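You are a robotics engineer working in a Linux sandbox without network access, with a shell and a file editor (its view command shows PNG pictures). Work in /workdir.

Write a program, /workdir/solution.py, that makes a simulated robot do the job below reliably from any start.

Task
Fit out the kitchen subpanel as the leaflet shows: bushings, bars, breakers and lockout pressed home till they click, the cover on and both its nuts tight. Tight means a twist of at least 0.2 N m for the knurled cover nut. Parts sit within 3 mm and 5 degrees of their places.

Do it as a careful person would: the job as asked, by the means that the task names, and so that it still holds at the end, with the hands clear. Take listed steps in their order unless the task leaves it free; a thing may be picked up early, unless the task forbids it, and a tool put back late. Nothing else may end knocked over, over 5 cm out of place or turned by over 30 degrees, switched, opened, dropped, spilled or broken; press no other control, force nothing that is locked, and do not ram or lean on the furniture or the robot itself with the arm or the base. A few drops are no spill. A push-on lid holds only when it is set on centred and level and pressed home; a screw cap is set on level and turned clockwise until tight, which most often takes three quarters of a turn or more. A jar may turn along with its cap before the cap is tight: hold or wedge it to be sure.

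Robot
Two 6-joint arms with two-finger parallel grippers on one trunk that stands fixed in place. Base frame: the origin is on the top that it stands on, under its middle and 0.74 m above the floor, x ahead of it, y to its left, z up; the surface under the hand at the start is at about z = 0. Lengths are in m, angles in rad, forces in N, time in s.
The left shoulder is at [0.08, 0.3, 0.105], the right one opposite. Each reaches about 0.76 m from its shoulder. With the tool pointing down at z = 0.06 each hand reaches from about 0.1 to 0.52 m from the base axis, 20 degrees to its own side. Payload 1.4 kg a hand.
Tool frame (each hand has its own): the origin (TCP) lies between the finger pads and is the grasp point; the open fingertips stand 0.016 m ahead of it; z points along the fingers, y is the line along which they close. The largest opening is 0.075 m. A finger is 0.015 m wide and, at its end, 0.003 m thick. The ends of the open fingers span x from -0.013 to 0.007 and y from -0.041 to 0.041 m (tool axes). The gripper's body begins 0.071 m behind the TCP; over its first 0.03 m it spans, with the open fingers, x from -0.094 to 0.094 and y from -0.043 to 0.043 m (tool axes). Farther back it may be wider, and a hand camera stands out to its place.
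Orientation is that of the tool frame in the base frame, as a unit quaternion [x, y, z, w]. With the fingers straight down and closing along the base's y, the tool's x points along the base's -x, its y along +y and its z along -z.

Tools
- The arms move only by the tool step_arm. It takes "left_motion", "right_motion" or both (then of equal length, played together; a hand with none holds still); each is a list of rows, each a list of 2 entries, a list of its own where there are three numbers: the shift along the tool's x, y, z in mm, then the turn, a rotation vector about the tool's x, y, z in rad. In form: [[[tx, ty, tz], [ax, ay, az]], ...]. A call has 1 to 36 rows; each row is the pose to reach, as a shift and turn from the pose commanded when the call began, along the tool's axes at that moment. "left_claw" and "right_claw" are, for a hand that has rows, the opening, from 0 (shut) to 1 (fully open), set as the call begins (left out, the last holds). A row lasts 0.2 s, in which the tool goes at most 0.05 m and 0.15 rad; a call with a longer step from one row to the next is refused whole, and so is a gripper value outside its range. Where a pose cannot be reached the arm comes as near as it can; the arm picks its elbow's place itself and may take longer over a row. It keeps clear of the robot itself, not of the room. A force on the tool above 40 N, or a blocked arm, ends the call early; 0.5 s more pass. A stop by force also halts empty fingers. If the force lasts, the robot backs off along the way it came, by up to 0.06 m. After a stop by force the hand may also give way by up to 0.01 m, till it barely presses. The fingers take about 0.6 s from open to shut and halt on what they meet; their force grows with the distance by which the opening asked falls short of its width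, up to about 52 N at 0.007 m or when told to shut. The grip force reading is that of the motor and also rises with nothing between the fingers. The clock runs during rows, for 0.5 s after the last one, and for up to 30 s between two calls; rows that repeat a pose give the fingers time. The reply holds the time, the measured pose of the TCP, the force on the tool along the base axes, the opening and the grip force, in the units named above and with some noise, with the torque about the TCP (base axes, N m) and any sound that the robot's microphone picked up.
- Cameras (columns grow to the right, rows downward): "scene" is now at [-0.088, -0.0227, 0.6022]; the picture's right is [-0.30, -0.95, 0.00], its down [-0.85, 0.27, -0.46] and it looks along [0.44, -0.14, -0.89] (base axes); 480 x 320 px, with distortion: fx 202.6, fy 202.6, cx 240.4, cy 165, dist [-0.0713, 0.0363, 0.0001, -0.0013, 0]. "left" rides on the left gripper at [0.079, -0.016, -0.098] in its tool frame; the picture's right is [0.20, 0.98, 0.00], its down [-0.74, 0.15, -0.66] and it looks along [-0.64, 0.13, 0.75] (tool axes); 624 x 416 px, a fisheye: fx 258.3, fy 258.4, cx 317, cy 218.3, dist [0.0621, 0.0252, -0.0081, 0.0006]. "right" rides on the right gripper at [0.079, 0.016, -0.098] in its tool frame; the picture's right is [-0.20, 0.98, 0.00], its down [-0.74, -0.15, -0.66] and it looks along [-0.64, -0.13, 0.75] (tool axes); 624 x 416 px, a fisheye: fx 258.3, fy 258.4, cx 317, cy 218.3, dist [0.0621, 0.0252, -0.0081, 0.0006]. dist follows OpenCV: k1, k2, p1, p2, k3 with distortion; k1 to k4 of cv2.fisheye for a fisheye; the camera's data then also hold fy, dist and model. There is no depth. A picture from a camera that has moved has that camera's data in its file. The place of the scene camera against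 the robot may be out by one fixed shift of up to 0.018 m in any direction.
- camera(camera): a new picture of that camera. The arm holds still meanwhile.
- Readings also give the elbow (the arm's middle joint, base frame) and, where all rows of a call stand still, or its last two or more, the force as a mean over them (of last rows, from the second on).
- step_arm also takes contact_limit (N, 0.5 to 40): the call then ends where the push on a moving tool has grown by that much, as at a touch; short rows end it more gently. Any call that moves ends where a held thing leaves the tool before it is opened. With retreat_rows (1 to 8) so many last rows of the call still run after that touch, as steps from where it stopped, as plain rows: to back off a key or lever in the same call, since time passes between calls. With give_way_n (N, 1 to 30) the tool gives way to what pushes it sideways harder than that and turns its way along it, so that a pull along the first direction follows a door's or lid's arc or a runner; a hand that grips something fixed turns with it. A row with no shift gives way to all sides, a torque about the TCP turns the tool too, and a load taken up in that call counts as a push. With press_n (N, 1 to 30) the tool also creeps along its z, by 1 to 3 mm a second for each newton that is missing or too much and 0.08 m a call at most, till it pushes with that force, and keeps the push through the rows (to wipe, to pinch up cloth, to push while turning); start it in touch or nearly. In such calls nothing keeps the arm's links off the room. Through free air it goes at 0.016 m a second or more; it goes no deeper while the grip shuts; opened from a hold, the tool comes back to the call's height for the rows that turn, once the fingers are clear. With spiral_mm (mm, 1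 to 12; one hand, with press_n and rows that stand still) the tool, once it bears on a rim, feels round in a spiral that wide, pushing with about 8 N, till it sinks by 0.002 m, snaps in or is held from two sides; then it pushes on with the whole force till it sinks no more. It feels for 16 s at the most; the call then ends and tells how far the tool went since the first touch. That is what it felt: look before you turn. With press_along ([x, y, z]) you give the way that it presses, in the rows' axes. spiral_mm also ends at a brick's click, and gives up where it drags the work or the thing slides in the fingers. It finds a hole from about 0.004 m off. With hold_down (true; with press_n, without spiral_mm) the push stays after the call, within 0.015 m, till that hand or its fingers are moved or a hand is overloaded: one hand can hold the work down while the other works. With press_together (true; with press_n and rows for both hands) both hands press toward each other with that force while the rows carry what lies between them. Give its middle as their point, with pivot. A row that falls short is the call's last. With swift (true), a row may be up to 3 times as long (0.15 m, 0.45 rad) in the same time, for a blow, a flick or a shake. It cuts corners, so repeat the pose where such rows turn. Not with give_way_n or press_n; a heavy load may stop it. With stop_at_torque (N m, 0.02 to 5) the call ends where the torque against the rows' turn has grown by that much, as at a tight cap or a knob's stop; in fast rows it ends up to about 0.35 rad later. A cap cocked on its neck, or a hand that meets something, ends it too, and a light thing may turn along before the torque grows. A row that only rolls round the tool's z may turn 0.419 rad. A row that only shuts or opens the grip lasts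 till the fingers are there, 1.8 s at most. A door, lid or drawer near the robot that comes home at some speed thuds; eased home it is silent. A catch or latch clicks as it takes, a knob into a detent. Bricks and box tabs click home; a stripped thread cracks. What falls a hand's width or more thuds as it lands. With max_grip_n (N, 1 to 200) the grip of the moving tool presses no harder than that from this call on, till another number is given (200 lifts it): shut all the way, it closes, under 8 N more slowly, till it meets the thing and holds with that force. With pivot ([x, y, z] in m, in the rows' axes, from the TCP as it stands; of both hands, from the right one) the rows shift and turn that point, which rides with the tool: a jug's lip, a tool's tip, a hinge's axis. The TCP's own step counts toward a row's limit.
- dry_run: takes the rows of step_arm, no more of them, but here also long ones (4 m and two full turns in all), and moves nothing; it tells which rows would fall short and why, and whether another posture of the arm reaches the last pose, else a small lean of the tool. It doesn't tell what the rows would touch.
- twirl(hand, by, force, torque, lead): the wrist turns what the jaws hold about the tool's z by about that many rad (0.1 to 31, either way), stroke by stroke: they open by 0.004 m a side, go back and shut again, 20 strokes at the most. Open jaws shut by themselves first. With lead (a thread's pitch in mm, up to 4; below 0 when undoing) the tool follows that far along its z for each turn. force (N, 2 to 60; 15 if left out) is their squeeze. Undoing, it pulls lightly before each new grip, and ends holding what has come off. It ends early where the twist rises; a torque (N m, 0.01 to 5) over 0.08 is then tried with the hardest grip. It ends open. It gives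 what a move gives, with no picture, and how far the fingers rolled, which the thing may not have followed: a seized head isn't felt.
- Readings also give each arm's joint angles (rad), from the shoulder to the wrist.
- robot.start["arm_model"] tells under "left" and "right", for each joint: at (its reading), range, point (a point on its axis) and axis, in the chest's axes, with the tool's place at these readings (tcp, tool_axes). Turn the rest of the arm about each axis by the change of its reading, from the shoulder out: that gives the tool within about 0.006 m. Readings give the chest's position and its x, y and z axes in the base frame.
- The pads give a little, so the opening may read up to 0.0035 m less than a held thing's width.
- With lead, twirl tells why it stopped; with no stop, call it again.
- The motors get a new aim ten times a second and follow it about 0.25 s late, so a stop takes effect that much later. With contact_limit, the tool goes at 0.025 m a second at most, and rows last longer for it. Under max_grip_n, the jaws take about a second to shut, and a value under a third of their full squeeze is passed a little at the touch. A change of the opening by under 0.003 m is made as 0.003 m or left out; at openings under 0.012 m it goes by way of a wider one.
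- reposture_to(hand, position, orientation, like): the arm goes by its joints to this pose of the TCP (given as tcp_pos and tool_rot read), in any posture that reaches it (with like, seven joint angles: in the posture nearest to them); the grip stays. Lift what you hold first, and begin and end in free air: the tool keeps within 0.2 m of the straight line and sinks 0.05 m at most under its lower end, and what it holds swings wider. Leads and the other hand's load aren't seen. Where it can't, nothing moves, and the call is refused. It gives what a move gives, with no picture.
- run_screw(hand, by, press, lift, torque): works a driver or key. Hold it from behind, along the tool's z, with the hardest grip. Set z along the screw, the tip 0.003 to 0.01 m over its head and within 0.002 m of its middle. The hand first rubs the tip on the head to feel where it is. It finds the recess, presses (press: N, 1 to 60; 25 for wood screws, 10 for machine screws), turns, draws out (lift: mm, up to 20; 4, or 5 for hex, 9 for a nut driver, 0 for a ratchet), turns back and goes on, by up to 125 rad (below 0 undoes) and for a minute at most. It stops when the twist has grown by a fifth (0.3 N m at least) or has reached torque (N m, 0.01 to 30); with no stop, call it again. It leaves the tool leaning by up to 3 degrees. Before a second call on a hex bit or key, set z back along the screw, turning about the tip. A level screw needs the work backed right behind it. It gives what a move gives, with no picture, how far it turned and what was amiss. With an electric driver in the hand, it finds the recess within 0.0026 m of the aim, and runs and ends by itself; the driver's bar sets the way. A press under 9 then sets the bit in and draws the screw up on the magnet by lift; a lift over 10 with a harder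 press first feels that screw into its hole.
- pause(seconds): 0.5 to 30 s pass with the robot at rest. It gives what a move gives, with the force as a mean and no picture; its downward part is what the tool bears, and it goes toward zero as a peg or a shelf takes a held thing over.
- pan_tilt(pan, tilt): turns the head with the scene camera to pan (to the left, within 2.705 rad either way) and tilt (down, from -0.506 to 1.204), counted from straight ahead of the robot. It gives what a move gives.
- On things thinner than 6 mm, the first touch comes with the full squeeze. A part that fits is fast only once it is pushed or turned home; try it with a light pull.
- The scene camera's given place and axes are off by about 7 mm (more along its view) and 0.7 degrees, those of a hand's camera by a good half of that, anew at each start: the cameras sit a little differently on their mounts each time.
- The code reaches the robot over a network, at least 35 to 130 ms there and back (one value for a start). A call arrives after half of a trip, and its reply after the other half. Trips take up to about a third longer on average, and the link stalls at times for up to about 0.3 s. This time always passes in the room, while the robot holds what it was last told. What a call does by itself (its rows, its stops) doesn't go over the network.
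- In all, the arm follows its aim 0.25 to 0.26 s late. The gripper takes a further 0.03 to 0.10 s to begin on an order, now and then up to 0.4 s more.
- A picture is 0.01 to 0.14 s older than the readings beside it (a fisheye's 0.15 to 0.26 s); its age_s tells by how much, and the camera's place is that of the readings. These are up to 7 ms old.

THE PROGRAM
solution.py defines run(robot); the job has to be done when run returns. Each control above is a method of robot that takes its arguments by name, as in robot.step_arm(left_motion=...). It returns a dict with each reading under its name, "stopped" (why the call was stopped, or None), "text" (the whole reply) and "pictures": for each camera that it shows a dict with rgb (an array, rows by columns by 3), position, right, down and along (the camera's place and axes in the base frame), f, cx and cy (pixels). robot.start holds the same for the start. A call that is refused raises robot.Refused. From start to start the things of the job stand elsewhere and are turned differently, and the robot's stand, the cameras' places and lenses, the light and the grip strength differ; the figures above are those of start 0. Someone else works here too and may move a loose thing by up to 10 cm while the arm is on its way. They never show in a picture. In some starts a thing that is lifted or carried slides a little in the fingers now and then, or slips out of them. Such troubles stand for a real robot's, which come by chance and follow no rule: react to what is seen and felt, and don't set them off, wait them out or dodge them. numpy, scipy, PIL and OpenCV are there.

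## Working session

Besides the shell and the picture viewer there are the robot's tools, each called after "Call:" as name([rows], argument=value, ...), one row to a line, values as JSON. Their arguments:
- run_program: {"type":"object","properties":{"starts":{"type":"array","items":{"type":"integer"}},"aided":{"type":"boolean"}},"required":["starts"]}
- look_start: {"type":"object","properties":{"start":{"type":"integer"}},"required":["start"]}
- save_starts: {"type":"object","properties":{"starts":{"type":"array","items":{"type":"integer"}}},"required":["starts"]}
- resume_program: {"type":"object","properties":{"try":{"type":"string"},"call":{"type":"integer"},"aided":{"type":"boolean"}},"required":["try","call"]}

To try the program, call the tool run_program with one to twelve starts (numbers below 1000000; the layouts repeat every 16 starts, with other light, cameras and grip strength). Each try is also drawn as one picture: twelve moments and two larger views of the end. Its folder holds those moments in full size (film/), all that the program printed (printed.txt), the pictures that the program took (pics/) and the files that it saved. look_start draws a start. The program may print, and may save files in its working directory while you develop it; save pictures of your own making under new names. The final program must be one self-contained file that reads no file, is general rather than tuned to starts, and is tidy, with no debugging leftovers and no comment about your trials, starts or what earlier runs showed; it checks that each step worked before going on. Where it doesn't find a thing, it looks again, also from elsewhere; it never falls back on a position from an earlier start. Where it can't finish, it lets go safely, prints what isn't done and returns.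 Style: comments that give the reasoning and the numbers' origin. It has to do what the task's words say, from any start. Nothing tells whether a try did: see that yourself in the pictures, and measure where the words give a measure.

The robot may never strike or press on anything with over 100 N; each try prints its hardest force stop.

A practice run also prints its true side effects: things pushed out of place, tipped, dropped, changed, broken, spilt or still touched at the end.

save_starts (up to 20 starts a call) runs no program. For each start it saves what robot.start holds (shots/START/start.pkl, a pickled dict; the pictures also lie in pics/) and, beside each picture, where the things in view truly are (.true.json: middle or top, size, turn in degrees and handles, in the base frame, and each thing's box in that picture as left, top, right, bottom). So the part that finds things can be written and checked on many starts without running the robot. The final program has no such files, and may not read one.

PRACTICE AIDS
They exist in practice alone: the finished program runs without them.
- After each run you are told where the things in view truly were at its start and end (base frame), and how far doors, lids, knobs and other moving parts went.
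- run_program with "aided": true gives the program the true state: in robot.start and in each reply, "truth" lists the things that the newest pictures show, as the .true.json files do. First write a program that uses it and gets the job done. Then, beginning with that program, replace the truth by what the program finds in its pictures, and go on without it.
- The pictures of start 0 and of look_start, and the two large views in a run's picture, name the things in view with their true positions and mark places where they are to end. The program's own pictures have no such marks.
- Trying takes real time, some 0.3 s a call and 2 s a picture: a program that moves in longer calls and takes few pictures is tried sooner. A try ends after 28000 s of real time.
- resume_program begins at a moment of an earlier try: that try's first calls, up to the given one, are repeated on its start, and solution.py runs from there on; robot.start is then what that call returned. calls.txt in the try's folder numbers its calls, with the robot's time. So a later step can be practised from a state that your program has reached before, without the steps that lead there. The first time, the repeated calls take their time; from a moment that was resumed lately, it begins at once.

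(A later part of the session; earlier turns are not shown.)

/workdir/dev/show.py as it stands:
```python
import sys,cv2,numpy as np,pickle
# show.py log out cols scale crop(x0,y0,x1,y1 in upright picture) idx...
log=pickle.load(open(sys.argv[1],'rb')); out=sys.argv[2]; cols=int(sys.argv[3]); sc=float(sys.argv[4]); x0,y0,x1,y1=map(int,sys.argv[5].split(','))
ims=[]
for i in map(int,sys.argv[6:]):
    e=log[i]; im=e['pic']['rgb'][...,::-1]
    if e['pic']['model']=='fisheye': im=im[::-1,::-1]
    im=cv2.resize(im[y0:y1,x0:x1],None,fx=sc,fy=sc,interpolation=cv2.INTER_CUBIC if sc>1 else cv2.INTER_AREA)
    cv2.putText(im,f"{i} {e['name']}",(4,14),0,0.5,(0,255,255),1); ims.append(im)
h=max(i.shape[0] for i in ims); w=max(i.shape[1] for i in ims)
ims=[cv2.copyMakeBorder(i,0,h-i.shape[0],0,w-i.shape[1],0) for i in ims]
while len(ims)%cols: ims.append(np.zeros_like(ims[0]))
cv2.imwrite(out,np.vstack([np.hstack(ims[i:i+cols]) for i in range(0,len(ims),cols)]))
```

```bash
cd /workdir && N=200 python dev/sum.py 036_start239 1000 3000 | cut -c1-200 | tail -90
```

```text
## 036_start239
[1000s p113 m488] stroke 1.97 -1.96 [0.7 0.7 2.1] [4.5 2.2 3.7] [-0.03, 0.09, 0.07] 23.6
[1015s p113 m494] stroke 1.97 -1.96 [1. 0.8 3.4] [-0.2 -0.4 4.7] [-0.05, -0.07, 0.01] 23.6
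[1031s p113 m500] stroke 1.97 -1.95 [1.3 1.4 3.5] [2.9 2.3 3.6] [-0.04, 0.0, 0.06] 23.4
[1046s p113 m506] stroke 1.97 -1.95 [1.4 1.4 3.4] [4.1 2.1 3. ] [-0.03, -0.09, 0.01] 23.4
[1061s p113 m512] stroke 1.97 -1.96 [1. 1. 2.9] [5. 1.8 3.3] [-0.18, 0.19, 0.05] 23.6
[1076s p113 m517] stroke 1.97 -1.95 [0.9 0.7 3.6] [ 2.8 -0.2 6.8] [-0.16, -0.04, 0.07] 23.6
[1091s p113 m523] stroke 1.96 -1.96 [1.3 1.4 3.7] [3.9 0.2 4.7] [0.12, 0.01, 0.01] 23.6
[1108s p113 m530] stroke 1.96 -1.95 [1.2 1.1 1.9] [3.7 2. 1.3] [-0.06, 0.01, 0.11] 23.6
[1122s p113 m535] stroke 1.96 -1.96 [1.3 0.8 3. ] [4.2 2.1 3.6] [-0.15, 0.16, 0.08] 23.4
[1133s p113 m541] note right stopped in row 5: the torque grew by the amount asked ['stopped in row 5: the torque grew by the amount asked']
[1133s p113 m541] stroke 1.96 1.54 [ 0.5 -2.4 4.7] [2. 3.2 2.3] [-0.12, 0.05, -0.14] 23.4
[1134s p113 m542] note right stopped in row 3: the torque grew by the amount asked ['stopped in row 3: the torque grew by the amount asked']
[1134s p113 m542] stroke 1.54 1.51 [ 0.5 -3.1 4.8] [4.1 4.3 2.2] [-0.14, 0.12, 0.09] 23.6
[1137s p114 m544] box 0.69 258 [-0.3 -0.5 2.4 -0.7 0.3 0.4]
[1137s p114 m544] check 0.94 79 [ 1.2 -0.6 2. 2.4 0.5 -0. ]
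[1137s p114 m544] DONE nut in place 1
[1137s p114 m544] ===== 15 nut cpu 125
[1137s p114 m544] ckpt 658
[1150s p115 m545] box 0.84 499 [ 0.4 -0.7 0.9 -0.1 0. 0.1]
[1150s p115 m545] aside [0.114 0.106 0.003] [0.113 0.107 0. ]
[1150s p115 m545] rake left [ 0.446 -0.093 0. ] [-0.56 0.77 -1.21 1.33 -0.87 0.96] [0.001 0.04 0.018] 0.075 [ 0. 0.09 -0. ] 1.0257298178674468
[1185s p116 m547] box 0.86 391 [-2.2 -2.4 -0.8 -0. 1.1 0.6]
[1185s p116 m547] rake left [ 0.443 -0.094 -0.003] [-0.6 0.84 -1.3 1.38 -0.84 0.6 ] [0.001 0.04 0.018] 0.075 [ 0. 0.09 -0. ] 1.699400699968933
[1217s p117 m548] box 0.82 405 [-2.5 -2.4 -0.8 0.1 0.6 0.2]
[1217s p117 m548] TROUBLE no nut is within reach
[1217s p117 m548] ckpt 665 trouble
[1261s p120 m551] new nut [ 0.442 -0.09 -0.001] 0 up [-0. 0. 1.] -0.9
[1261s p120 m551] survey left [-0.73 0.93 -0.67 0.11 0.01 -0.72] missing []
[1274s p121 m552] box 0.78 352 [-1.2 0.1 0.4 0.1 -0. -0.3]
[1274s p121 m552] aside [0.115 0.119 0.019] [0.114 0.117 0.015]
[1274s p121 m552] rake left [ 0.447 -0.083 0.015] [-0.56 0.79 -1.14 1.12 -0.81 0.88] [0.001 0.027 0.018] 0.05 [ 0. 0.09 -0. ] 3.2297183359215724
[1294s p122 m553] box 0.86 360 [-1.2 -1. 0.2 0.1 1.4 0.7]
[1294s p122 m553] TROUBLE no nut is within reach
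[1294s p122 m553] ckpt 675 trouble
[1322s p125 m556] new nut [ 0.44 -0.085 0.005] -157 up [ 0.23 -0. 0.97] 1.8
[1322s p125 m556] survey left [-0.5 0.87 -0.46 -0.04 0.01 0.09] missing []
[1332s p126 m557] box 0.81 359 [-1.5 0.1 0.2 0.2 0. -0.3]
[1332s p126 m557] aside [0.115 0.109 0.005] [0.113 0.106 0. ]
[1332s p126 m557] rake left [ 0.446 -0.094 0. ] [-0.57 0.77 -1.21 1.33 -0.87 0.96] [0.001 0.04 0.018] 0.075 [ 0. 0.06 -0. ] 1.0341811126913787
[1359s p127 m558] box 0.87 400 [-0.8 -1.2 -0.5 0. 1.1 0.7]
[1359s p127 m558] TROUBLE no nut is within reach
[1359s p127 m558] ckpt 685 trouble
[1391s p130 m561] new nut [ 0.444 -0.092 -0.001] 0 up [-0. 0. 1.] -0.8
[1391s p130 m561] survey left [-0.73 0.93 -0.67 0.11 0.01 -0.72] missing []
[1401s p131 m562] box 0.75 354 [-1.1 0. 0.6 0.2 -0.1 -0.2]
[1401s p131 m562] aside [ 0.112 0.106 -0.003] [0.113 0.108 0. ]
[1401s p131 m562] rake left [ 0.446 -0.092 0. ] [-0.56 0.77 -1.21 1.33 -0.87 0.96] [0.001 0.04 0.018] 0.075 [ 0. 0.09 -0. ] 1.0243863026989493
[1426s p132 m563] box 0.87 390 [-0.8 -1.3 -0.3 0. 1.1 0.6]
[1426s p132 m563] rake left [ 0.444 -0.092 -0.002] [-0.6 0.84 -1.3 1.37 -0.84 0.6 ] [0.001 0.04 0.018] 0.075 [ 0. 0.09 -0. ] 1.6508186288475761
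[1450s p133 m564] box 0.8 398 [-2.6 -2.3 -0.7 0.1 0.5 0.2]
[1450s p133 m564] TROUBLE no nut is within reach
[1450s p133 m564] ckpt 697 trouble
[1484s p136 m567] new nut [ 0.444 -0.093 -0.003] 0 up [-0. 0. 1.] -2.8
[1484s p136 m567] survey left [-0.73 0.93 -0.67 0.11 0.01 -0.72] missing []
[1494s p137 m568] box 0.74 344 [-0.7 -0.3 0.4 0.1 -0.3 -0.1]
[1494s p137 m568] aside [0.113 0.11 0.007] [0.112 0.108 0.002]
[1494s p137 m568] rake left [ 0.444 -0.092 0.002] [-0.56 0.78 -1.21 1.32 -0.87 0.96] [0.001 0.04 0.018] 0.075 [ 0. 0.09 -0. ] 1.3049468000961728
[1515s p138 m569] box 0.89 412 [-1.3 -1.7 -0.3 0. 1. 0.7]
[1515s p138 m569] TROUBLE no nut is within reach
[1515s p138 m569] ckpt 707 trouble
[1541s p141 m572] new nut [ 0.444 -0.093 -0.001] 0 up [-0. 0. 1.] -1.5
[1541s p141 m572] survey left [-0.73 0.93 -0.67 0.11 0.01 -0.72] missing []
[1552s p142 m573] box 0.76 363 [-1.1 -0.3 -0.6 0.2 -0.2 -0.2]
[1552s p142 m573] aside [0.114 0.11 0.007] [0.112 0.108 0.002]
[1552s p142 m573] rake left [ 0.445 -0.092 0.002] [-0.56 0.78 -1.21 1.32 -0.87 0.96] [0.001 0.04 0.018] 0.075 [ 0. 0.06 -0. ] 1.1799025222273132
[1571s p143 m574] box 0.87 404 [-0.6 -1.2 -0.4 0.1 0.9 0.7]
[1571s p143 m574] TROUBLE no nut is within reach
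[1571s p143 m574] ckpt 717 trouble
[1598s p146 m577] new nut [ 0.444 -0.091 -0. ] 0 up [-0. -0. 1.] -0.5
[1598s p146 m577] survey left [-0.73 0.93 -0.67 0.11 0.01 -0.72] missing []
[1608s p147 m578] box 0.74 350 [-0.3 0.5 0.8 0.1 0.1 -0.1]
[1608s p147 m578] aside [0.116 0.121 0.022] [0.114 0.117 0.015]
[1608s p147 m578] rake left [ 0.447 -0.083 0.015] [-0.56 0.79 -1.14 1.12 -0.81 0.88] [0.001 0.027 0.018] 0.05 [ 0. 0.09 -0. ] 3.2268644939929287
[1625s p148 m579] box 0.86 373 [-1.2 -1.1 0.5 0. 1.3 0.7]
[1625s p148 m579] TROUBLE no nut is within reach
[1625s p148 m579] ckpt 727 trouble
[1646s p151 m582] new nut [ 0.441 -0.084 0.005] -166 up [0.19 0. 0.98] 2.7
[1646s p151 m582] survey left [-0.5 0.87 -0.46 -0.04 0.01 0.09] missing []
[1656s p152 m583] box 0.83 361 [-1.6 0.6 0.6 0.2 0.2 -0.3]
[1656s p152 m583] aside [0.114 0.108 0.003] [0.113 0.106 0. ]
[1656s p152 m583] rake left [ 0.446 -0.094 0. ] [-0.57 0.77 -1.21 1.33 -0.87 0.96] [0.001 0.04 0.018] 0.075 [ 0. 0.09 -0. ] 1.0226913795391506
[1682s p153 m584] box 0.87 401 [-0.8 -1.4 -0.2 -0.1 1. 0.7]
[1682s p153 m584] TROUBLE no nut is within reach
[1682s p153 m584] GAVE UP no nut is within reach
[1716s p155 m587] FINISHED 15
```

```bash
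cd /workdir && cat src/g_grasp.py src/f_route.py; cat dev/lib.py | head -120
```

```text
# ----------------------------------------------------------------------------
# The job, and how each part can be held.
# ----------------------------------------------------------------------------

# A part's place in the box, and the heights above it at which the hand stops to look and correct:
# the last is 4 to 5 mm over the first thing that the part can touch.
Step = namedtuple("Step", "kind seat stops")


def step(kind, x, y, z, *stops):
    return Step(kind, flat(x * MM, y * MM, 0, z * MM), [stop * MM for stop in stops])


# The leaflet's pictures 2 to 9, in their order.  Breakers go from left to right, screws to the front.
STEPS = [step("bushing", x, y, FLOOR - 10.5, 16) for x, y in HOLES]
STEPS += [step(kind, x, y, 17, 14) for kind, (x, y) in HOLDERS.items()]
STEPS += [step("main", RAIL_X, 3 * PITCH, RAIL_FLOOR, 50, 16)]
STEPS += [step(kind, RAIL_X, (1.5 - k) * PITCH, RAIL_FLOOR, 62, 16)
          for k, kind in enumerate(("yellow", "blue", "white", "yellow", "yellow", "blue"))]
STEPS += [step("cover", 0, 0, RIM, 34, 18)]
STEPS += [step("nut", x, y, RIM + 3, 16) for x, y in STUDS]
STEPS += [step("lockout", RAIL_X - 10, 3 * PITCH, RAIL_FLOOR + 56, 17)]

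# Where along the part's x the pads bear and between which heights (mm), its width there, the ways
# the hand may face (degrees against the part), a cost that ranks the grips, how far each open finger
# stands off (mm), and whether the fingertips first come to rest on the part at the lower height.
Grip = namedtuple("Grip", "x low top width yaws cost play rests", defaults=(0.0, 8.0, False))
ACROSS_Y, ACROSS_X, ANY_WAY = (0, 180), (90, -90), range(-180, 180, 15)
# Seated breakers are 3 mm apart, too little for a finger, so they go in by the handle.  The tips then
# rest on the top, which carries the push.
NARROW_BREAKER = [Grip(-9, 56, 67, 11.4, ACROSS_Y, 0, 3.5, True), Grip(0, 44, 56, 46, ACROSS_X, 0.6), Grip(0, 44, 56, 24.8, ACROSS_Y, 0.6)]
BAR = [Grip(0, 14.3, 21.6, 10.4, ACROSS_X)]
# In a tight spot a round part is taken higher up with less play, and right by a wall with the pads' front half.
GRIPS = dict(bushing=[Grip(0, 13.5, 21.3, 29, ANY_WAY)] + [Grip(x, 15.5, 21.3, 29, ANY_WAY, 0.3 + x / 10, 4.0) for x in (0, 4)],
             nut=[Grip(0, 4, 13.7, 25, ANY_WAY)] + [Grip(x, 5, 13.7, 25, ANY_WAY, 0.3 + x / 10, 4.0) for x in (0, 4.5)],
             neutral=BAR, ground=BAR, yellow=NARROW_BREAKER, blue=NARROW_BREAKER, white=NARROW_BREAKER,
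             main=[Grip(0, 44, 56, 52.6, ACROSS_Y), Grip(-9, 56, 67, 39, ACROSS_Y, 0.2, 3.5, True), Grip(0, 44, 56, 46, ACROSS_X, 0.3)],
             cover=[Grip(-13.1, 10, 30, 13.2, ACROSS_X)],
             lockout=[Grip(0, 8, 20, 16, ACROSS_X), Grip(0, 8, 20, 46.8, ACROSS_Y, 0.2)])
# To press a part home from above, the fingertips stand on its top in the same way.
PRESSES = dict(bushing=Grip(0, 21.3, 23, 19, ANY_WAY), main=Grip(4, 56, 58, 30, (0,)), lockout=Grip(0, 20, 22, 22, ACROSS_Y),
               **dict.fromkeys(("neutral", "ground"), Grip(0, 21.6, 23.6, 30, ACROSS_Y)),
               **dict.fromkeys(("yellow", "blue", "white"), Grip(0, 56, 58, 17, ACROSS_Y)))
LOW_PARTS = ("bushing", "nut", "lockout") + BARS
PAD = FELT_SKIN[0][FELT_SKIN[0][:, 1] == 0]
RELEASE = 3.0  # mm from each finger to the part after letting go

# hold: the tool in the part's axes once it is gripped; reach: the same while the part still stands.
Grasp = namedtuple("Grasp", "grip hold reach cost")


def grasp_of(grip, yaw, lean, side):
    """Leaning about the line of closing lasts till the part is set down.  Leaning sideways
    lasts only till the pads shut and turn the part square to them."""
    R = hand_down(0, (lean, 0))
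    pad = PAD @ R.T
    pad[:, 2] += grip.low * MM - pad[:, 2].min()
    bearing = pad[pad[:, 2] <= grip.top * MM].mean(0)
    tool = pose((-bearing[0], 0, grip.low * MM - (PAD @ R.T)[:, 2].min()), R)
    middle = pose(UP * bearing[2])
    tipped = raised(middle @ pose(R=rot((side, 0, 0))) @ inv(middle), 0.4 * abs(side) * grip.width * MM)
    along = pose((grip.x * MM, 0, 0))
    facing = flat(0, 0, yaw) @ along if grip.yaws is ANY_WAY else along @ flat(0, 0, yaw)
    return Grasp(grip, facing @ tool, facing @ tipped @ tool, grip.cost + abs(lean) + 3 * abs(side))


GRASPS = {kind: sorted((grasp_of(grip, yaw * DEG, lean, side) for grip in grips for yaw in grip.yaws
                        for lean in (0, 0.1, 0.2, 0.3, 0.4, 0.5, 0.6, 0.7, 0.78, -0.1, -0.2, -0.3, -0.4, -0.5)
                        for side in ((0,) if grip.yaws is ANY_WAY or grip.rests else (0, 0.1, -0.1, 0.2, -0.2, 0.3, -0.3))),
                       key=lambda grasp: grasp.cost) for kind, grips in GRIPS.items()}


def opening_for(grip, play):
    return min((grip.width + 2 * play) * MM, FULL_OPENING)


def blocked(arm, T, point, things):
    """Whether something stands between a point and the camera of a hand at T."""
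    sight = np.linspace(point, apply(T, arm.calibration.camera()[:3, 3]), 24)[3:]
    return clearance(np.c_[sight, np.full(len(sight), 4 * MM)], things, MM) < 0


def awkwardness(arm, T, opening, things, spare=0.0, margin=1.0):
    """A cost for having the hand at T and `spare` above it; infinite if it doesn't reach or fit.
    A plan keeps the full margins, so that there is a part of them left when it is carried out."""
    q = arm.solve(T)
    if min(arm.chain.slack(q), arm.slack(raised(T, spare))) < SLACK * max(margin, 0.55):
        return np.inf
    spheres = arm.spheres(q, arm.hand(opening))
    gap = min(clearance(spheres, things, 8 * MM), lowest(spheres[spheres[:, 3] > 0]))
    if 0 < gap < 8 * MM:  # the cover juts out, so there may be less room on the way down
        gap = min(clearance(spheres + (0, 0, h, 0), things, gap) for h in (0.015, 0.03))
    own = min(arm.own_room(arm.solve(raised(T, h)), opening) - 0.3 * h for h in (0, 0.014)) if q[1] > 1.2 else np.inf
    if gap < 1.5 * MM * margin or own < 3 * MM * margin:
        return np.inf
    tight = 0.5 * (1 - gap / (8 * MM)) + max(0, 1 - own / (14 * MM))
    stretched = max(0, q[2] + 0.65) * (q[3] < 0.05)  # a wrist bent far down on a straighter elbow lags by degrees
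    return tight + 0.1 * abs(q[5]) + stretched + 0.4 * blocked(arm, T, apply(T, TIPS), things)


def best_place(arm, kind, hold, grip, places, things, spare, margin=1.0):
    """The handiest of the places for a part held that way: a cost and the place."""
    return min(((awkwardness(arm, T @ hold, opening_for(grip, RELEASE), things, spare, margin), T) for T in places),
               key=lambda option: option[0])


def ferrying(grasp):
    """Setting a part down and taking it again is as bad as a grasp that leans by this much."""
    return 0.8


def shunning(part, T):
    """A cost for going at a part much as in a try that has failed."""
    return sum(max(0, 0.8 - norm(twist_to(T, tried)[3:]) * 1.3) for tried in part.shunned)


def best_grasp(arm, part, others, then, under=np.inf):
    """The cheapest grasp of a part, or None.  `then` tells the cost of what is to follow it."""
    best = None
    for grasp in pinches(arm, part.kind, tuple(part.T[2, :3].round(2))) if tilt_of(part.T) > 0.35 else GRASPS[part.kind]:
        if grasp.cost > under:
            break
        T = part.T @ grasp.reach
        cost = grasp.cost + awkwardness(arm, T, opening_for(grasp.grip, grasp.grip.play), others, 6 * MM) + shunning(part, T)
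        if cost < under and (cost := cost + then(grasp) + blocked(arm, raised(T, 20 * MM), part.middle, others)) < under:
            best, under = grasp._replace(cost=cost), cost
    return best


# ----------------------------------------------------------------------------
# Ways through the air.
# ----------------------------------------------------------------------------

SLACK = 0.06         # planned postures keep this far from the joints' limits, for calibration to use up
CRUISE = 90 * MM     # above the studs and every loose part, wherever someone may have put it
MARGIN = 10 * MM     # kept from everything on the way
WIDE = 45 * MM       # an opening that lets the camera see between the fingers
TIPS = UP * TIP      # between the fingertips, in tool axes


def lowest(spheres):
    return (spheres[:, 2] - spheres[:, 3]).min()


def lifted(arm, q, hand, height):
    """Joint angles with all of the hand above `height`: straight up while the wrist allows it,
    then by the shoulder, which lets the tool lean outward."""
    for _ in range(80):
        missing = height - lowest(placed(arm.calibration.tool(q), hand))
        if missing < 0.5 * MM:
            break
        up = arm.solve(raised(arm.calibration.tool(q), min(missing, 0.01)))
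        q = up if arm.chain.slack(up) > min(2 * SLACK, arm.chain.slack(q)) else q + (0, 0.02, 0, 0, 0, 0)
    return q


def tucked(arm, q):
    """The hand drawn in toward the arm's base, with the same swing and roll."""
    out = np.array([math.cos(q[0]), math.sin(q[0])])
    inward = arm.chain.solve(pose(np.r_[arm.chain.base[:2] + 0.2 * out, 0.16], hand_down(q[0])))
    return np.r_[q[0], inward[1:5], q[5]]


def room(arm, q, hand, things, enough=0.03):
    """How far the arm stays from the things, the bench and itself."""
    spheres = arm.spheres(q, hand)
    return min(clearance(spheres, things, enough), lowest(spheres), arm.own_room(q, WIDE) + MARGIN / 2)


def route(arm, goal, things, hand=None):
    """Waypoints to the joint angles `goal`, as low and direct as is clear, or None."""
    hand, start = arm.hand(held=arm.held) if hand is None else hand, arm.q
    ends = [(arm.calibration.tool(q)[:3, 3], room(arm, q, hand, things) - 1.5 * MM) for q in (start, goal)]

    def clear(a, b, margin):
        travel = np.abs(b - a) @ (0.5, 0.5, 0.4, 0.25, 0.2, 0.13)  # each joint's longest lever
        for q in np.linspace(a, b, 2 + int(travel / 0.015)):
            here = arm.calibration.tool(q)[:3, 3]  # near an end that is itself tight, less room will do
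            needed = min([margin] + [least + 0.1 * norm(here - end) for end, least in ends])
            if arm.chain.slack(q) < min(0.01, arm.chain.slack(start)) or room(arm, q, hand, things, needed + MM) < needed:
                return False
        return True

    def ways(a, b):
        if norm((ends[0][0] - ends[1][0])[:2]) < 0.03:
            yield [start, start, goal]
        for height in CRUISE + np.array([0, 0.025, 0.06, 0.11]):
            up, down = lifted(arm, a, hand, height), lifted(arm, b, hand, height)
            rise, sink = [start] + [a] * (a is not start) + [up], [down, b, goal]
            middle = (up + down) / 2
            sags = lowest(placed(arm.calibration.tool(middle), hand)) < height - 0.008
            yield rise + [lifted(arm, middle, hand, height)] * int(sags) + sink
            inward = [lifted(arm, tucked(arm, q), hand, height) for q in (up, down)]
            for via in (inward[:1], inward[1:], inward):
                yield rise + via + sink

    def sidesteps(q):
        return (arm.solve(shifted(arm.calibration.tool(q), rot(UP * turn * DEG) @ (0.04, 0, 0.01))) for turn in range(0, 360, 45))

    # In a tight spot the first leg goes unchecked, as straight up is the way that the hand came down.
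    # Under something that juts out, a step aside comes first or last.
    tries = [(MARGIN, 0, start, goal), (0.4 * MARGIN, 0, start, goal), (0.4 * MARGIN, 1, start, goal)]
    for margin, first, *pair in itertools.chain(tries, ((0.4 * MARGIN, 0, q, goal) for q in sidesteps(start)),
                                                ((0.4 * MARGIN, 0, start, q) for q in sidesteps(goal))):
        for way in ways(*pair):
            if all(clear(a, b, margin) for a, b in zip(way[first:], way[first + 1:])):
                return [b for a, b in zip(way, way[1:]) if np.abs(b - a).max() > 1e-4] or [goal]
    return None


def outward(arm, point):
    """The level direction from the arm's base to a point."""
    return unit((point - arm.chain.base)[:2])


def vantage(arm, point, yaw, distance, things, lean=0.0, side=0.0):
    """Joint angles from which the hand's camera, facing `yaw`, has the point in the free part
    of its picture, just before the fingertips; None if there are none."""
    camera, out, hand = arm.calibration.camera()[:3, 3], outward(arm, point), arm.hand(held=arm.held)
    for more, farther in itertools.product(np.arange(lean, 1.2, 0.1), (0, 0.025, 0.05)):
        sight = camera + (distance + farther) * unit(np.array([0.03, 0, 0]) - camera)
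        R = hand_down(yaw, more * out + side * out[::-1] * (-1, 1))
        q = arm.solve(pose(point - R @ sight, R))
        if arm.chain.slack(q) > SLACK and lowest(arm.spheres(q, hand)) > CRUISE - 0.008 \
                and room(arm, q, hand, things) > 0.025:
            return q
    return None


def above(arm, T, height, pivot=TIPS):
    """Joint angles with the tool that much above T.  The wrist can't hold it upright high up or far out, so it is
    leaned outward about `pivot` (tool axes) as far as need be.  By the arm's own shoulder the way bends outward."""
    swing = arm.solve(T)[0]
    out = np.array([math.cos(swing), math.sin(swing), 0])
    for aside in np.arange(0, 1.5 * height + 0.1 * MM, 3 * MM):
        point = apply(T, pivot) + UP * height + out * aside
        turns = (rot(lean * np.cross(out, UP)) @ T[:3, :3] for lean in np.arange(0, 1, 0.015))
        q = next((q for R in turns if arm.chain.slack(q := arm.solve(pose(point - R @ pivot, R))) > SLACK / 2), None)
        if q is None or arm.own_room(q, max(arm.opening, WIDE)) > min(0.3 * height, 18 * MM):
            break
    return q


def climb(arm, T, start, end, pivot=TIPS, pace=0.5):
    """Rows that take the pivot straight up or down, from one height above T to another."""
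    ends = [above(arm, T, height, pivot) for height in (start, end)]
    if ends[0] is None or ends[1] is None:
        raise Trouble("the way up or down is out of reach")
    rows = max(abs(end - start) / arm.ROW_SHIFT / pace, 2 * abs((ends[1] - ends[0])[1:4].sum()) / arm.ROW_TURN)
    return [above(arm, T, start + f * (end - start), pivot) + arm.bias for f in ramp(rows)]
import os,sys,pickle,json,glob,time
os.environ['OMP_NUM_THREADS']='1'; os.environ['OPENBLAS_NUM_THREADS']='1'
for _f in sorted(glob.glob('/workdir/src/*.py')): exec(compile(open(_f).read(),_f,'exec'))
np.set_printoptions(suppress=True,linewidth=190,precision=3)
TW=np.array([1000]*3+[1/DEG]*3)
NAME={'subpanel cover':'cover','cable bushing':'bushing','white neutral bar':'neutral','green ground bar':'ground','wide main breaker':'main','yellow topped breaker':'yellow','blue topped breaker':'blue','white topped breaker':'white','knurled cover nut':'nut'}
def start(s): return pickle.load(open(f'/workdir/shots/{s}/start.pkl','rb'))
def truth(s):
    th={}
    for c in ('scene','left','right'):
        for t in json.load(open(f'/workdir/shots/{s%16}/pics/000_{c}.true.json'))['things']:
            if t['name'] in NAME: th[(NAME[t['name']],tuple(t['centre']))]=t['yaw']+90
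    return [Thing(k[0],flat(k[1][0],k[1][1],v*DEG)) for k,v in th.items()]
def draw(view,things,sc=2,gamma=0.75,pts=()):
    im=cv2.resize(view.rgb[...,::-1],None,fx=sc,fy=sc,interpolation=cv2.INTER_CUBIC); im=np.clip((np.maximum(im,0)/255.)**gamma*270,0,255).astype(np.uint8)
    for t in things:
        P=view.outline(t,[o for o in things if o is not t])[0]
        for u in view.pixel(apply(t.T,P)): cv2.circle(im,tuple(((u+0.5)*sc-0.5).round().astype(int)),1 if sc>3 else 0,(255,0,255),-1)
    for u in pts: cv2.circle(im,tuple(((u+0.5)*sc-0.5).round().astype(int)),1 if sc>3 else 0,(0,255,255),-1)
    return np.ascontiguousarray(im[::-1,::-1] if view.lens.fisheye else im)
def tile(ims,cols,out='/workdir/tmp/a.png',names=None):
    ims=[np.ascontiguousarray(i) for i in ims]
    for i,n in zip(ims,names or []): cv2.putText(i,str(n),(4,14),0,0.5,(0,255,255),1)
    h=max(i.shape[0] for i in ims); w=max(i.shape[1] for i in ims)
    ims=[cv2.copyMakeBorder(i,0,h-i.shape[0],0,w-i.shape[1],0) for i in ims]
    while len(ims)%cols: ims.append(np.zeros_like(ims[0]))
    cv2.imwrite(out,np.vstack([np.hstack(ims[i:i+cols]) for i in range(0,len(ims),cols)]))
class FakeRobot:
    def __init__(self,st): self.start=st
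def dev_picture(*a): pass
def dev_print(*a): print(*a)
def dev_tag(*a): pass
def dev_checkpoint(*a): pass
def dev_move(*a): pass
def load(run):
    d=glob.glob(f'/workdir/runs/{run}')[0]
    return pickle.load(open(d+'/log.pkl','rb')),pickle.load(open(d+'/mov.pkl','rb')),pickle.load(open(d+'/start.pkl','rb'))
def view_from(arms,e,cal=None):
    a=arms[e['side']]; a.q=e['q']; a.opening=e['w']; a.calibration.values=e['cal'] if cal is None else cal
    return a.view_of(e['pic'])
def labelled():
    for e in pickle.load(open('/workdir/tmp/set.pkl','rb')):
        v=View(e['pic'],e['place']); v.free=e['free']
        loose=[]
        for k,T,sh in e['loose']:
            t=Thing(k,T); t.sh=sh; loose.append(t)
        yield e,v,[Thing(k,T) for k,T in e['fixed']],loose
def dev_candidate(*a): pass
def world_of(run,i):
    """the World at picture i: fitted steps are read from dev.txt"""
    import re
    log,mov,st=load(run); arms={k:Arm(FakeRobot(st),k) for k in ('left','right')}; return log,arms,fitted_at(run)
def fitted_at(run):
    import re
    out=[]; k=None
    for l in open(glob.glob(f'/workdir/runs/{run}')[0]+'/dev.txt'):
        if '=====' in l: k=int(l.split('=====')[1].split()[0])
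        if 'DONE' in l: out.append((int(re.search(r' p(\d+)',l).group(1)),k))
    return out
def box_at(log,arms,fitted,i):
    w=World(list(arms.values())); w.box=Thing('box',log[min(i,len(log)-1)]['things'][0][1])
    for p,k in fitted:
        if p<=i: w.add_to_box(STEPS[k])
    return w
def residual_picture(v,t,others,sc=3,gamma=0.6,reach=3):
    im=draw(v,[],sc,gamma)[::-1,::-1].copy(); P,N,step,w=v.outline(t,others); uv=v.pixel(apply(t.T,P)); off,cl=v.find_edges(uv,N,step,reach)
    for u,n,o,c in zip(uv,N,off,cl):
        p=tuple(((u+0.5)*sc-0.5).round().astype(int)); good=c>0.25 and abs(o)<0.9
        cv2.circle(im,p,1 if sc<5 else 2,(0,255,0) if good else (255,0,255) if c>0.25 else (0,0,255),-1)
        if c>0.25 and not good: cv2.line(im,p,tuple(((u+o*n+0.5)*sc-0.5).round().astype(int)),(255,255,0),1)
    return im[::-1,::-1].copy()
_BOXES={}
def box_shape(fitted):
    key=tuple(fitted)
    if key not in _BOXES:
        w=World([]); w.box=Thing('box',np.eye(4))
        for k in fitted: w.add_to_box(STEPS[k])
        _BOXES[key]=w.box.shape
    return _BOXES[key]
def set2():
    for e in pickle.load(open('/workdir/tmp/set2.pkl','rb')):
        v=View(e['pic'],e['place']); v.free=e['free']
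        yield e,v,Thing('box',e['box'],box_shape(e['fitted'])),[Thing(*t) for t in e['things']],[Thing(*t) for t in e['held']]
def dev_trouble(t): print('TROUBLE',t)
def job_for(s):
    job=Job(FakeRobot(start(s))); w=job.world; b,l=pickle.load(open('/workdir/tmp/layouts2.pkl','rb'))[s]
    w.box,w.leaflet,w.loose=Thing('box',b),Thing('leaflet',l),truth(s); return job
def job_ckpt(run,call):
    g={}; exec(open('/workdir/dev/devlog.py').read().split('def dev_restore')[1].split('def dev_truth')[0].join(['def dev_restore','']),globals(),g)
    globals().update(_pk=pickle,_JOB=[None],Counting=lambda r,st,n: FakeRobot(st))
    return g['dev_restore'](None,run,call)
def set3(kind):
    for e in pickle.load(open('/workdir/tmp/set3.pkl','rb')):
        if e['kind']!=kind: continue
        v=View(e['pic'],e['place']); v.free=e['free']
        yield e['name'],v,Thing(kind,e['T']),[Thing(k,T,box_shape(e['fitted']) if k=='box' else None) for k,T in e['others']]
def crop_at(v,X,half=26,sc=3):
    u=v.pixel(X[None])[0]; im=cv2.getRectSubPix(v.rgb[...,::-1].copy(),(2*half,2*half),(float(u[0]),float(u[1])))
    im=cv2.resize(im,None,fx=sc,fy=sc,interpolation=cv2.INTER_CUBIC); return np.clip((np.maximum(im,0)/255.)**0.75*270,0,255).astype(np.uint8)[::-1,::-1].copy()
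def bars():
    for e in pickle.load(open('/workdir/tmp/bars.pkl','rb')):
        v=View(e['pic'],e['place']); v.free=e['free']
        yield e,v,Thing(e['held'][0],e['T']@e['held'][1]),[Thing(k,T,box_shape(e['fitted']) if k=='box' else None) for k,T in e['things']]
```

```bash
cd /workdir && ls runs | tail -5; ls runs/036_start239 | head; cd dev && python show.py ../runs/036_start239/log.pkl ../tmp/a.png 3 1 0,0,624,416 114 115 116 119 120 121
```

```text
040_start226
040_start236
040_start237
040_start241
040_start243
calls.txt
ckpt_103.pkl
ckpt_112.pkl
ckpt_131.pkl
ckpt_140.pkl
ckpt_168.pkl
ckpt_177.pkl
ckpt_200.pkl
ckpt_208.pkl
ckpt_261.pkl
```

View /workdir/tmp/a.png

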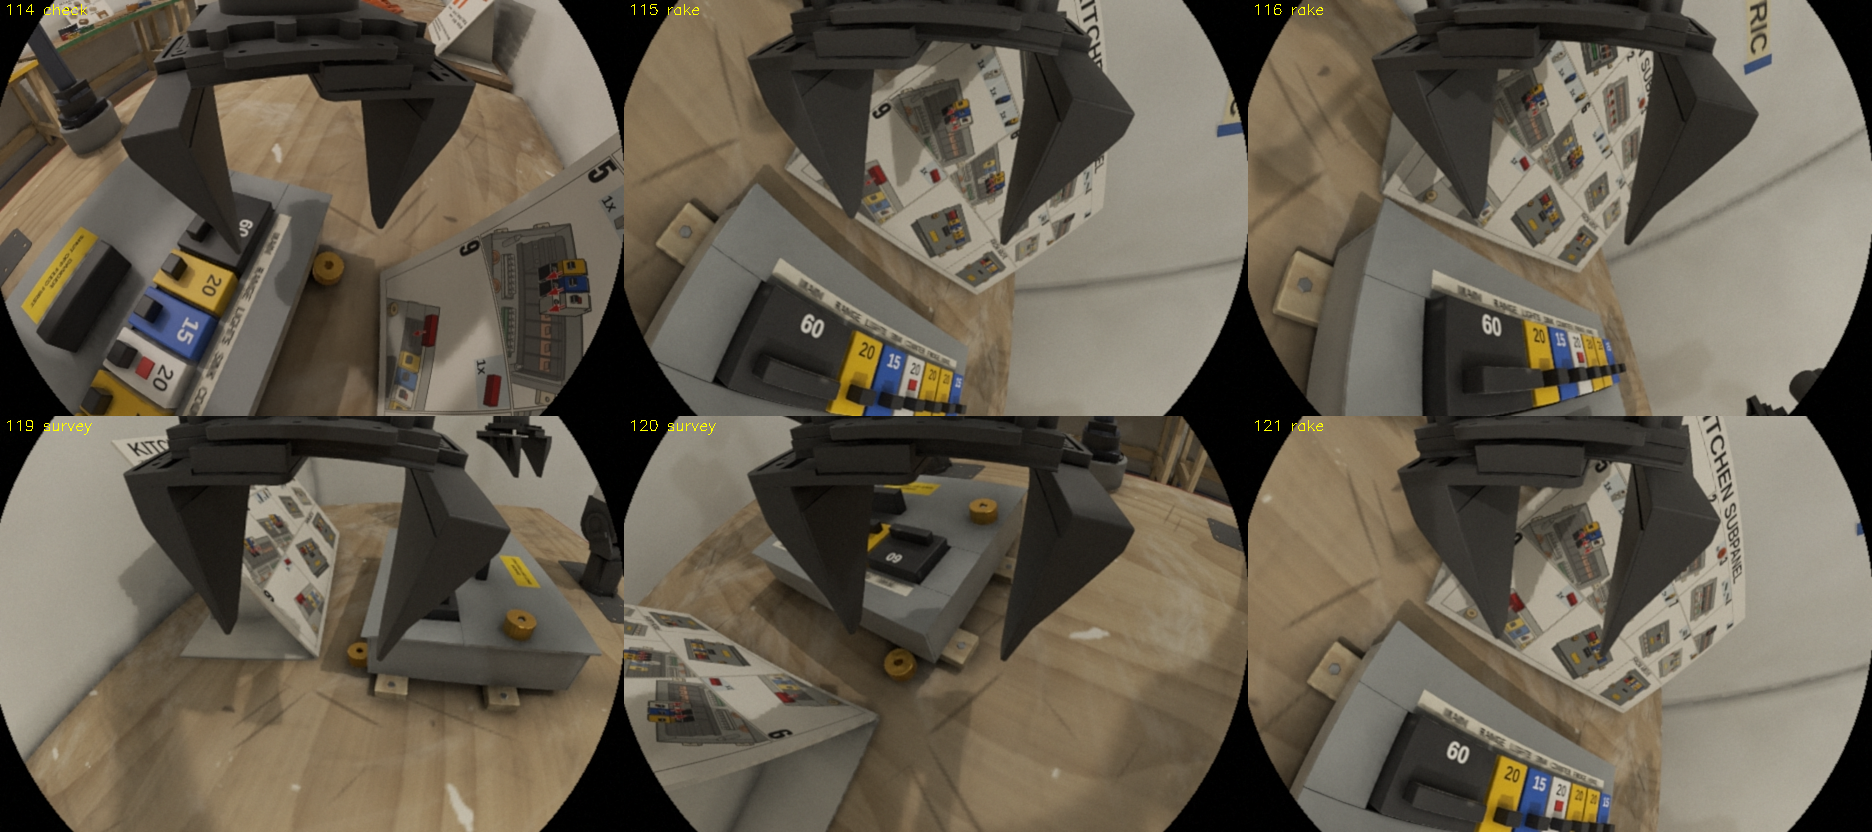

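```bash
cd /workdir && grep -n "ckpt\|=====" runs/036_start239/dev.txt | tail -32 | head -22; grep -n "new nut" runs/036_start239/dev.txt | head -4; cat dev/e6.py; sed -n 1,200p src/b_shapes.py | grep -n "cover" 
```

```text
222:[551s p68 m240]   ckpt 308 
235:[583s p72 m257]   ckpt 329 aligned
245:[599s p73 m266] ===== 8 blue cpu 91
246:[599s p73 m266]   ckpt 339 
258:[630s p77 m287]   ckpt 364 aligned
267:[644s p78 m295] ===== 9 white cpu 93
268:[644s p78 m295]   ckpt 373 
280:[679s p82 m316]   ckpt 398 aligned
290:[694s p83 m325] ===== 10 yellow cpu 96
291:[694s p83 m325]   ckpt 408 
303:[730s p87 m347]   ckpt 434 aligned
312:[744s p88 m355] ===== 11 yellow cpu 98
313:[744s p88 m355]   ckpt 443 
325:[771s p92 m371]   ckpt 463 aligned
334:[785s p93 m379] ===== 12 blue cpu 101
335:[785s p93 m379]   ckpt 472 
347:[814s p97 m399]   ckpt 496 aligned
357:[830s p98 m408] ===== 13 cover cpu 103
358:[830s p98 m408]   ckpt 506 
370:[865s p103 m429]   ckpt 532 aligned
377:[878s p104 m437] ===== 14 nut cpu 107
378:[878s p104 m437]   ckpt 541 
14:[51s p9 m11]     new nut [ 0.604  0.07  -0.004] 0 up [-0.  0.  1.] -3.7
164:[408s p54 m159]     new nut [ 0.446 -0.094 -0.   ] 0 up [-0.  0.  1.] -0.3
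430:[1261s p120 m551]     new nut [ 0.442 -0.09  -0.001] 0 up [-0.  0.  1.] -0.9
438:[1322s p125 m556]     new nut [ 0.44  -0.085  0.005] -157 up [ 0.23 -0.    0.97] 1.8
import traceback
RESUME=None
def run(robot):
    if RESUME: job=dev_restore(robot,*RESUME)
    else: job=Job(Counting(robot)); _JOB[0]=job; job.dev_things=lambda: job.world.things()
    stp=None
    try:
        try:
            if not RESUME: job.get_ready()
            for k,stp in enumerate(STEPS):
                if any(stp is d for d in job.world.fitted): continue
                dev_print('=====',k,stp.kind,'cpu',round(_time.process_time())); dev_checkpoint()
                job.do(stp)
            stp=None
        except MISHAPS as t: dev_print('GAVE UP',t if isinstance(t,Trouble) else traceback.format_exc())
        if job.out: job.finish(stp)
        dev_print('FINISHED',len(job.world.fitted))
    except Exception: dev_print(traceback.format_exc())
    finally: dev_save(job.robot.start)
172:    cover=[block("lid", (-105, 20), 140, (0, 3)), block("lid", (69.4, 105), 140, (0, 3)),
190:RESTS = dict(bushing=[((1, 0, 0), 1), ((0.89, 0, 0.45), 1), ((0, 0, -1), 2)], nut=[((1, 0, 0), 1)], cover=[],
```

```bash
cd /workdir && cat src/b_shapes.py | sed -n 1,199p
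```

```text
# ----------------------------------------------------------------------------
# The things as blocks and upright discs.  Sizes are in mm, measured from many
# hand-camera pictures of the parts.  Each thing's origin is the middle of its
# foot, and its axes are those of the box once it is fitted: x to the back,
# y to the left.
# ----------------------------------------------------------------------------

# How the hand cameras show an upward face of each material (sRGB).
COLOURS = dict(wood=(135, 115, 88), grey=(70, 68, 63), rim=(116, 111, 101), lid=(135, 132, 124), black=(44, 41, 38),
               white=(163, 154, 140), steel=(115, 110, 100), mirror=(115, 110, 100), hole=(23, 19, 13), copper=(103, 56, 32),
               green=(44, 96, 50), yellow=(170, 132, 27), blue=(49, 74, 128), orange=(170, 82, 37),
               bore=(53, 23, 10), red=(161, 51, 43), brass=(126, 87, 30), paper=(191, 181, 164),
               card=(107, 100, 87), label=(205, 173, 40))
# The light comes from above: upright faces are this much darker, in logs, but for those that the bench lights up.
SHADE, LIT_SIDES = 0.4, dict(white=0.12, green=0.12, rim=0.0)


def tint(rgb):
    """Log brightness and two log colour ratios; a shadow changes only the first."""
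    r, g, b = np.moveaxis(np.log(np.asarray(rgb, np.float32) + 12), -1, 0)
    return np.stack([(r + g + b) / 3, 1.5 * (r - g), 1.2 * ((r + g) / 2 - b)], -1)


Solid = namedtuple("Solid", "round colour lo hi sharp")  # sharp: its edges show well enough to fit


def block(colour, x, y, z, sharp=True):
    """x, y and z are ranges; one number h stands for -h to h."""
    lo, hi = np.array([sorted(r) if np.ndim(r) else (-r, r) for r in (x, y, z)], float).T * MM
    return Solid(False, colour, lo, hi, sharp)


def disc(colour, x, y, r, z, sharp=True):
    return block(colour, (x - r, x + r), (y - r, y + r), z, sharp)._replace(round=True)


def frame(colour, x, y, wall, z, sharp=True):
    """Four walls inside the ranges x and y."""
    return [block(colour, (x[0], x[0] + wall), y, z, sharp), block(colour, (x[1] - wall, x[1]), y, z, sharp),
            block(colour, x, (y[0], y[0] + wall), z, sharp), block(colour, x, (y[1] - wall, y[1]), z, sharp)]


class Shape:
    """Solids, with points along their edges to look for in a picture.
    With `slant`, the whole leans back by that much x for each z."""

    def __init__(self, solids, spacing=2.5 * MM, slant=0.0):
        self.solids = solids
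        self.lean, self.unlean = (np.eye(3) + np.outer(UP, (s, 0, 0)) for s in (slant, -slant))
        self.round, self.shiny = np.array([s.round for s in solids]), np.array([s.colour == "mirror" for s in solids])
        self.lo, self.hi = np.array([s.lo for s in solids]), np.array([s.hi for s in solids])
        self.tint = tint([COLOURS[s.colour] for s in solids])
        self.shade = np.outer([LIT_SIDES.get(s.colour, SHADE) for s in solids], (1, 0, 0))
        lo, hi = (self.lo @ self.lean).min(0), (self.hi @ self.lean).max(0)
        self.middle, self.half, self.radius = (lo + hi) / 2, (hi - lo) / 2, norm(hi - lo) / 2
        # Points along one straight edge err alike, so each of a long edge's counts less.
        rows = [(P, D, np.full(len(P), k), np.full(len(P), 0.6 if s.round else min(1, 2 / len(P) ** 0.5)), faces)
                for k, s in enumerate(solids) for P, D, faces in self._edges_of(s, spacing)]
        P, D, K, weight, faces = (np.concatenate(column) for column in zip(*rows))
        sharp = np.array([s.sharp for s in solids])[K]
        self.points = P @ self.lean
        self.fixed_edges = (self.points[sharp], unit(D @ self.lean)[sharp], K[sharp], weight[sharp])
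        self.faces = faces[sharp] @ self.unlean.T

    @staticmethod
    def _edges_of(s, spacing):
        """Each edge's points, directions, and the normals of the two faces that meet in it."""
        size, middle = s.hi - s.lo, (s.lo + s.hi) / 2
        printed = size[2] < 0.5 * MM
        if s.round:
            a = np.linspace(0, 2 * np.pi, max(16, int(4 * size[0] / spacing)), endpoint=False)
            out, along = np.c_[np.cos(a), np.sin(a), 0 * a], np.c_[-np.sin(a), np.cos(a), 0 * a]
            for end in (1,) if printed else (-1, 1):
                yield middle + (out + end * UP) * size / 2, along, np.stack([out, 0 * out + end * UP], 1)
            return
        for axis in range(3):
            length, along = size[axis] - 2 * MM, np.eye(3)[axis]  # corners are blurred: keep 1 mm from them
            n = int(length / spacing * (1.7 if length < 13 * MM else 1))
            for signs in itertools.product((-1, 1), (1,) if printed else (-1, 1)) if n > 0 else ():
                corner, steps = np.insert(signs, axis, 0), ((np.arange(n) + 0.5) / n - 0.5) * length
                yield (middle + corner * size / 2 + np.outer(steps, along), np.tile(along, (n, 1)),
                       np.tile(np.delete(np.diag(corner), axis, 0), (n, 1, 1)))

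    def edges(self, eye):
        """Points, their directions, solids and weights on the edges that face the eye, the discs' outlines included."""
        front = np.einsum("nfk,nk->nf", self.faces, eye - self.fixed_edges[0]).max(1) > 0
        parts = [[column[front] for column in self.fixed_edges]]
        for k, s in enumerate(self.solids):
            if s.round and s.sharp and s.hi[2] - s.lo[2] > 4 * MM:
                middle, r = (s.lo + s.hi)[:2] / 2, (s.hi[0] - s.lo[0]) / 2
                v = eye[:2] - middle
                z = s.lo[2] + (s.hi[2] - s.lo[2]) * np.array([0.2, 0.4, 0.6, 0.8])
                for a in np.arctan2(v[1], v[0]) + np.array([-1, 1]) * np.arccos(r / max(r, norm(v))):
                    xy = middle + r * np.array([np.cos(a), np.sin(a)])
                    parts.append((np.c_[np.tile(xy, (4, 1)), z], np.tile(UP, (4, 1)), np.full(4, k), np.ones(4)))
        return [np.concatenate(column) for column in zip(*parts)]

    def cast(self, eye, rays):
        """Where rays first hit: the distance, the solid and the axis of the face."""
        eye, rays = eye @ self.unlean, rays @ self.unlean + 1e-12
        best, solid, face = np.full(len(rays), np.inf), np.zeros(len(rays), int), np.zeros(len(rays), int)
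        per = np.ascontiguousarray(1 / rays.T)
        level = (rays[:, :2] ** 2).sum(1)
        for k, s in enumerate(self.solids):
            a, b = (s.lo - eye)[:, None] * per, (s.hi - eye)[:, None] * per
            near, far = np.minimum(a, b), np.maximum(a, b)
            if s.round:
                c, r = ((s.lo + s.hi) / 2 - eye)[:2], (s.hi[0] - s.lo[0]) / 2
                ahead = rays[:, :2] @ c
                square = ahead ** 2 - level * (c @ c - r * r)
                root = np.sqrt(np.maximum(square, 0))
                near[:2], far[:2] = np.where(square > 0, (ahead - root) / level, np.inf), (ahead + root) / level
            t = near.max(0)
            hit = (t < far.min(0)) & (t > 0) & (t < best)
            best[hit], solid[hit], face[hit] = t[hit], k, near[:, hit].argmax(0)
        return best, solid, face

    def distance(self, points):
        """From each point to the nearest solid; below zero inside one."""
        out = np.abs((points @ self.unlean)[:, None] - (self.lo + self.hi) / 2)
        over = out - (self.hi - self.lo) / 2
        if self.round.any():
            rim = np.hypot(out[:, self.round, 0], out[:, self.round, 1]) - (self.hi - self.lo)[self.round, 0] / 2
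            over[:, self.round, 0], over[:, self.round, 1] = rim, -1.0
        over[..., 0] /= norm(self.lean[2])
        return (np.linalg.norm(np.maximum(over, 0), axis=2) + np.minimum(over.max(2), 0)).min(1)


FLOOR, RIM, STUD_TOP = 16.0, 62.0, 76.0
HOLES = [(-68.0, y) for y in (90.0, 30.0, -30.0, -90.0)]
HOLDERS = dict(neutral=(-30.0, 52.0), ground=(-30.0, -52.0))
STUDS = [(-30.0, 119.0), (-30.0, -119.0)]
RAIL_X, RAIL_FLOOR, PITCH = 45.0, 19.5, 28.0


def box_solids():
    solids = [block("grey", 98, 133, (14, FLOOR), sharp=False)] + frame("rim", (-100, 100), (-135, 135), 3, (13, RIM))
    solids += frame("grey", (-97, 97), (-132, 132), 0.05, (FLOOR, RIM - 0.05), sharp=False)  # the walls are dark inside
    solids += [block("wood", x, 159, (0, 12), sharp=False) for x in ((-46, -17), (57, 86))]
    solids += [disc("hole", x, y, 11.1, (FLOOR, FLOOR + 0.05)) for x, y in HOLES]
    for colour, (x, y) in zip(("white", "green"), HOLDERS.values()):
        solids += frame(colour, (x - 11.2, x + 11.2), (y - 44.2, y + 44.2), 4, (FLOOR, 25))
        solids += [block(colour, (x - 10, x + 10), (y - 43, y + 43), (FLOOR, 17), sharp=False)]
    for x, y in STUDS:
        solids += [disc("grey", x, y, 6.6, (FLOOR, RIM)), disc("white", x, y, 3, (RIM, STUD_TOP))]
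    solids += [block("black", (2, 88), 112, (FLOOR, RAIL_FLOOR), sharp=False),
               block("black", (2, 6), 116.5, (FLOOR, 31)), block("black", (84, 88), 116.5, (FLOOR, 31), sharp=False),
               block("copper", (47, 69.4), 106.4, (RAIL_FLOOR, RAIL_FLOOR + 0.3))]
    solids += [block("black", (3, 87), (k * PITCH - 1, k * PITCH + 1), (FLOOR, 27)) for k in (-4, -3, -2, -1, 0, 1, 2, 4)]
    return solids


def breaker_solids(body, top, half, handle, screws):
    return [block(body, 37.8, half, (0, 40)), block(top, 23, half, (40, 56)),
            block("black", (-14.1, -5.8), handle, (56, 67))] + [disc("steel", -30.5, y, 4.3, (40, 40.4)) for y in screws]


def bar_solids(colour):
    return [block(colour, 7, 40, (0, 12.3)), block("mirror", 5.2, 37.8, (12.3, 21.6))]


SHAPES = {kind: Shape(solids) for kind, solids in dict(
    bushing=[disc("orange", 0, 0, 9.7, (0, 10.5)), disc("orange", 0, 0, 15, (10.5, 21.3)),
             disc("bore", 0, 0, 7.7, (21.3, 21.35), sharp=False), disc("bore", 0, 0, 7.7, (-0.05, 0), sharp=False)],
    neutral=bar_solids("white"), ground=bar_solids("green"),
    main=breaker_solids("black", "black", 26.3, 19.5, (-14, 14)),
    yellow=breaker_solids("black", "yellow", 12.4, 5.7, (0,)),
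    blue=breaker_solids("black", "blue", 12.4, 5.7, (0,)),
    white=breaker_solids("white", "white", 12.4, 5.7, (0,)),
    cover=[block("lid", (-105, 20), 140, (0, 3)), block("lid", (69.4, 105), 140, (0, 3)),
           block("lid", (20, 69.4), (112.4, 140), (0, 3)), block("lid", (20, 69.4), (-140, -112.4), (0, 3)),
           block("black", (-19.7, -6.5), 34.3, (3, 30)), block("label", (-81.7, -53.9), 40, (3, 3.1)),
           block("white", (73.7, 83.2), 110, (3, 3.1))] + [disc("hole", x, y, 3.8, (3, 3.05)) for x, y in STUDS],
    nut=[disc("brass", 0, 0, 12.5, (0, 13.7)), disc("bore", 0, 0, 3.3, (13.7, 13.75))],
    lockout=[block("red", 8, 23.4, (0, 20))]).items()}
SHAPES["box"] = Shape(box_solids(), 4 * MM)
# The leaflet stands on a plate, its origin in the middle of its lower edge, with a prop behind it.
SHAPES["leaflet"] = Shape([block("paper", (0, 3), 210, (0, 259)), block("card", (3, 190), 210, (0, 2)),
                           block("card", (3, 90), 160, (2, 130), sharp=False)], 8 * MM, slant=0.52)
# The robot's own feet: the head's mast, and each arm's plate and pedestal.
SHAPES["mast"] = Shape([disc("grey", -30, 0, 55, (0, 600), sharp=False)])
SHAPES["pedestal"] = Shape([block("black", 34, 102, (0, 5), sharp=False), disc("black", 0, 0, 38, (0, 150), sharp=False)])
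# The room that a parked arm takes, from its shoulder along its swing.
SHAPES["parked arm"] = Shape([block("black", (-60, 300), 65, (120, 480), sharp=False), disc("black", 20, 0, 45, (60, 120), sharp=False)])

# The ways in which a part can lie: the direction of its own that then points up, and how many times it has
# to be turned over from there.  A bushing on its side may also rest on its spigot, tilted by 27 degrees.
RESTS = dict(bushing=[((1, 0, 0), 1), ((0.89, 0, 0.45), 1), ((0, 0, -1), 2)], nut=[((1, 0, 0), 1)], cover=[],
             lockout=[((1, 0, 0), 1), ((0, 1, 0), 1), ((0, 0, -1), 2)],
             **dict.fromkeys(("neutral", "ground"), [((1, 0, 0), 1), ((0, 0, -1), 2)]),
             **dict.fromkeys(("main", "yellow", "blue", "white"), [(up, 1) for up in ((0, 1, 0), (0, -1, 0), (1, 0, 0), (-1, 0, 0))]))
RESTS = {kind: [((0, 0, 1), 0)] + rests for kind, rests in RESTS.items()}


def laid(kind, R):
    """The pose of a part that is turned like that and touches the bench, with its middle over the origin."""
    return pose(-(R @ SHAPES[kind].middle) * (1, 1, 0) - UP * (SHAPES[kind].points @ R[2]).min(), R)
```

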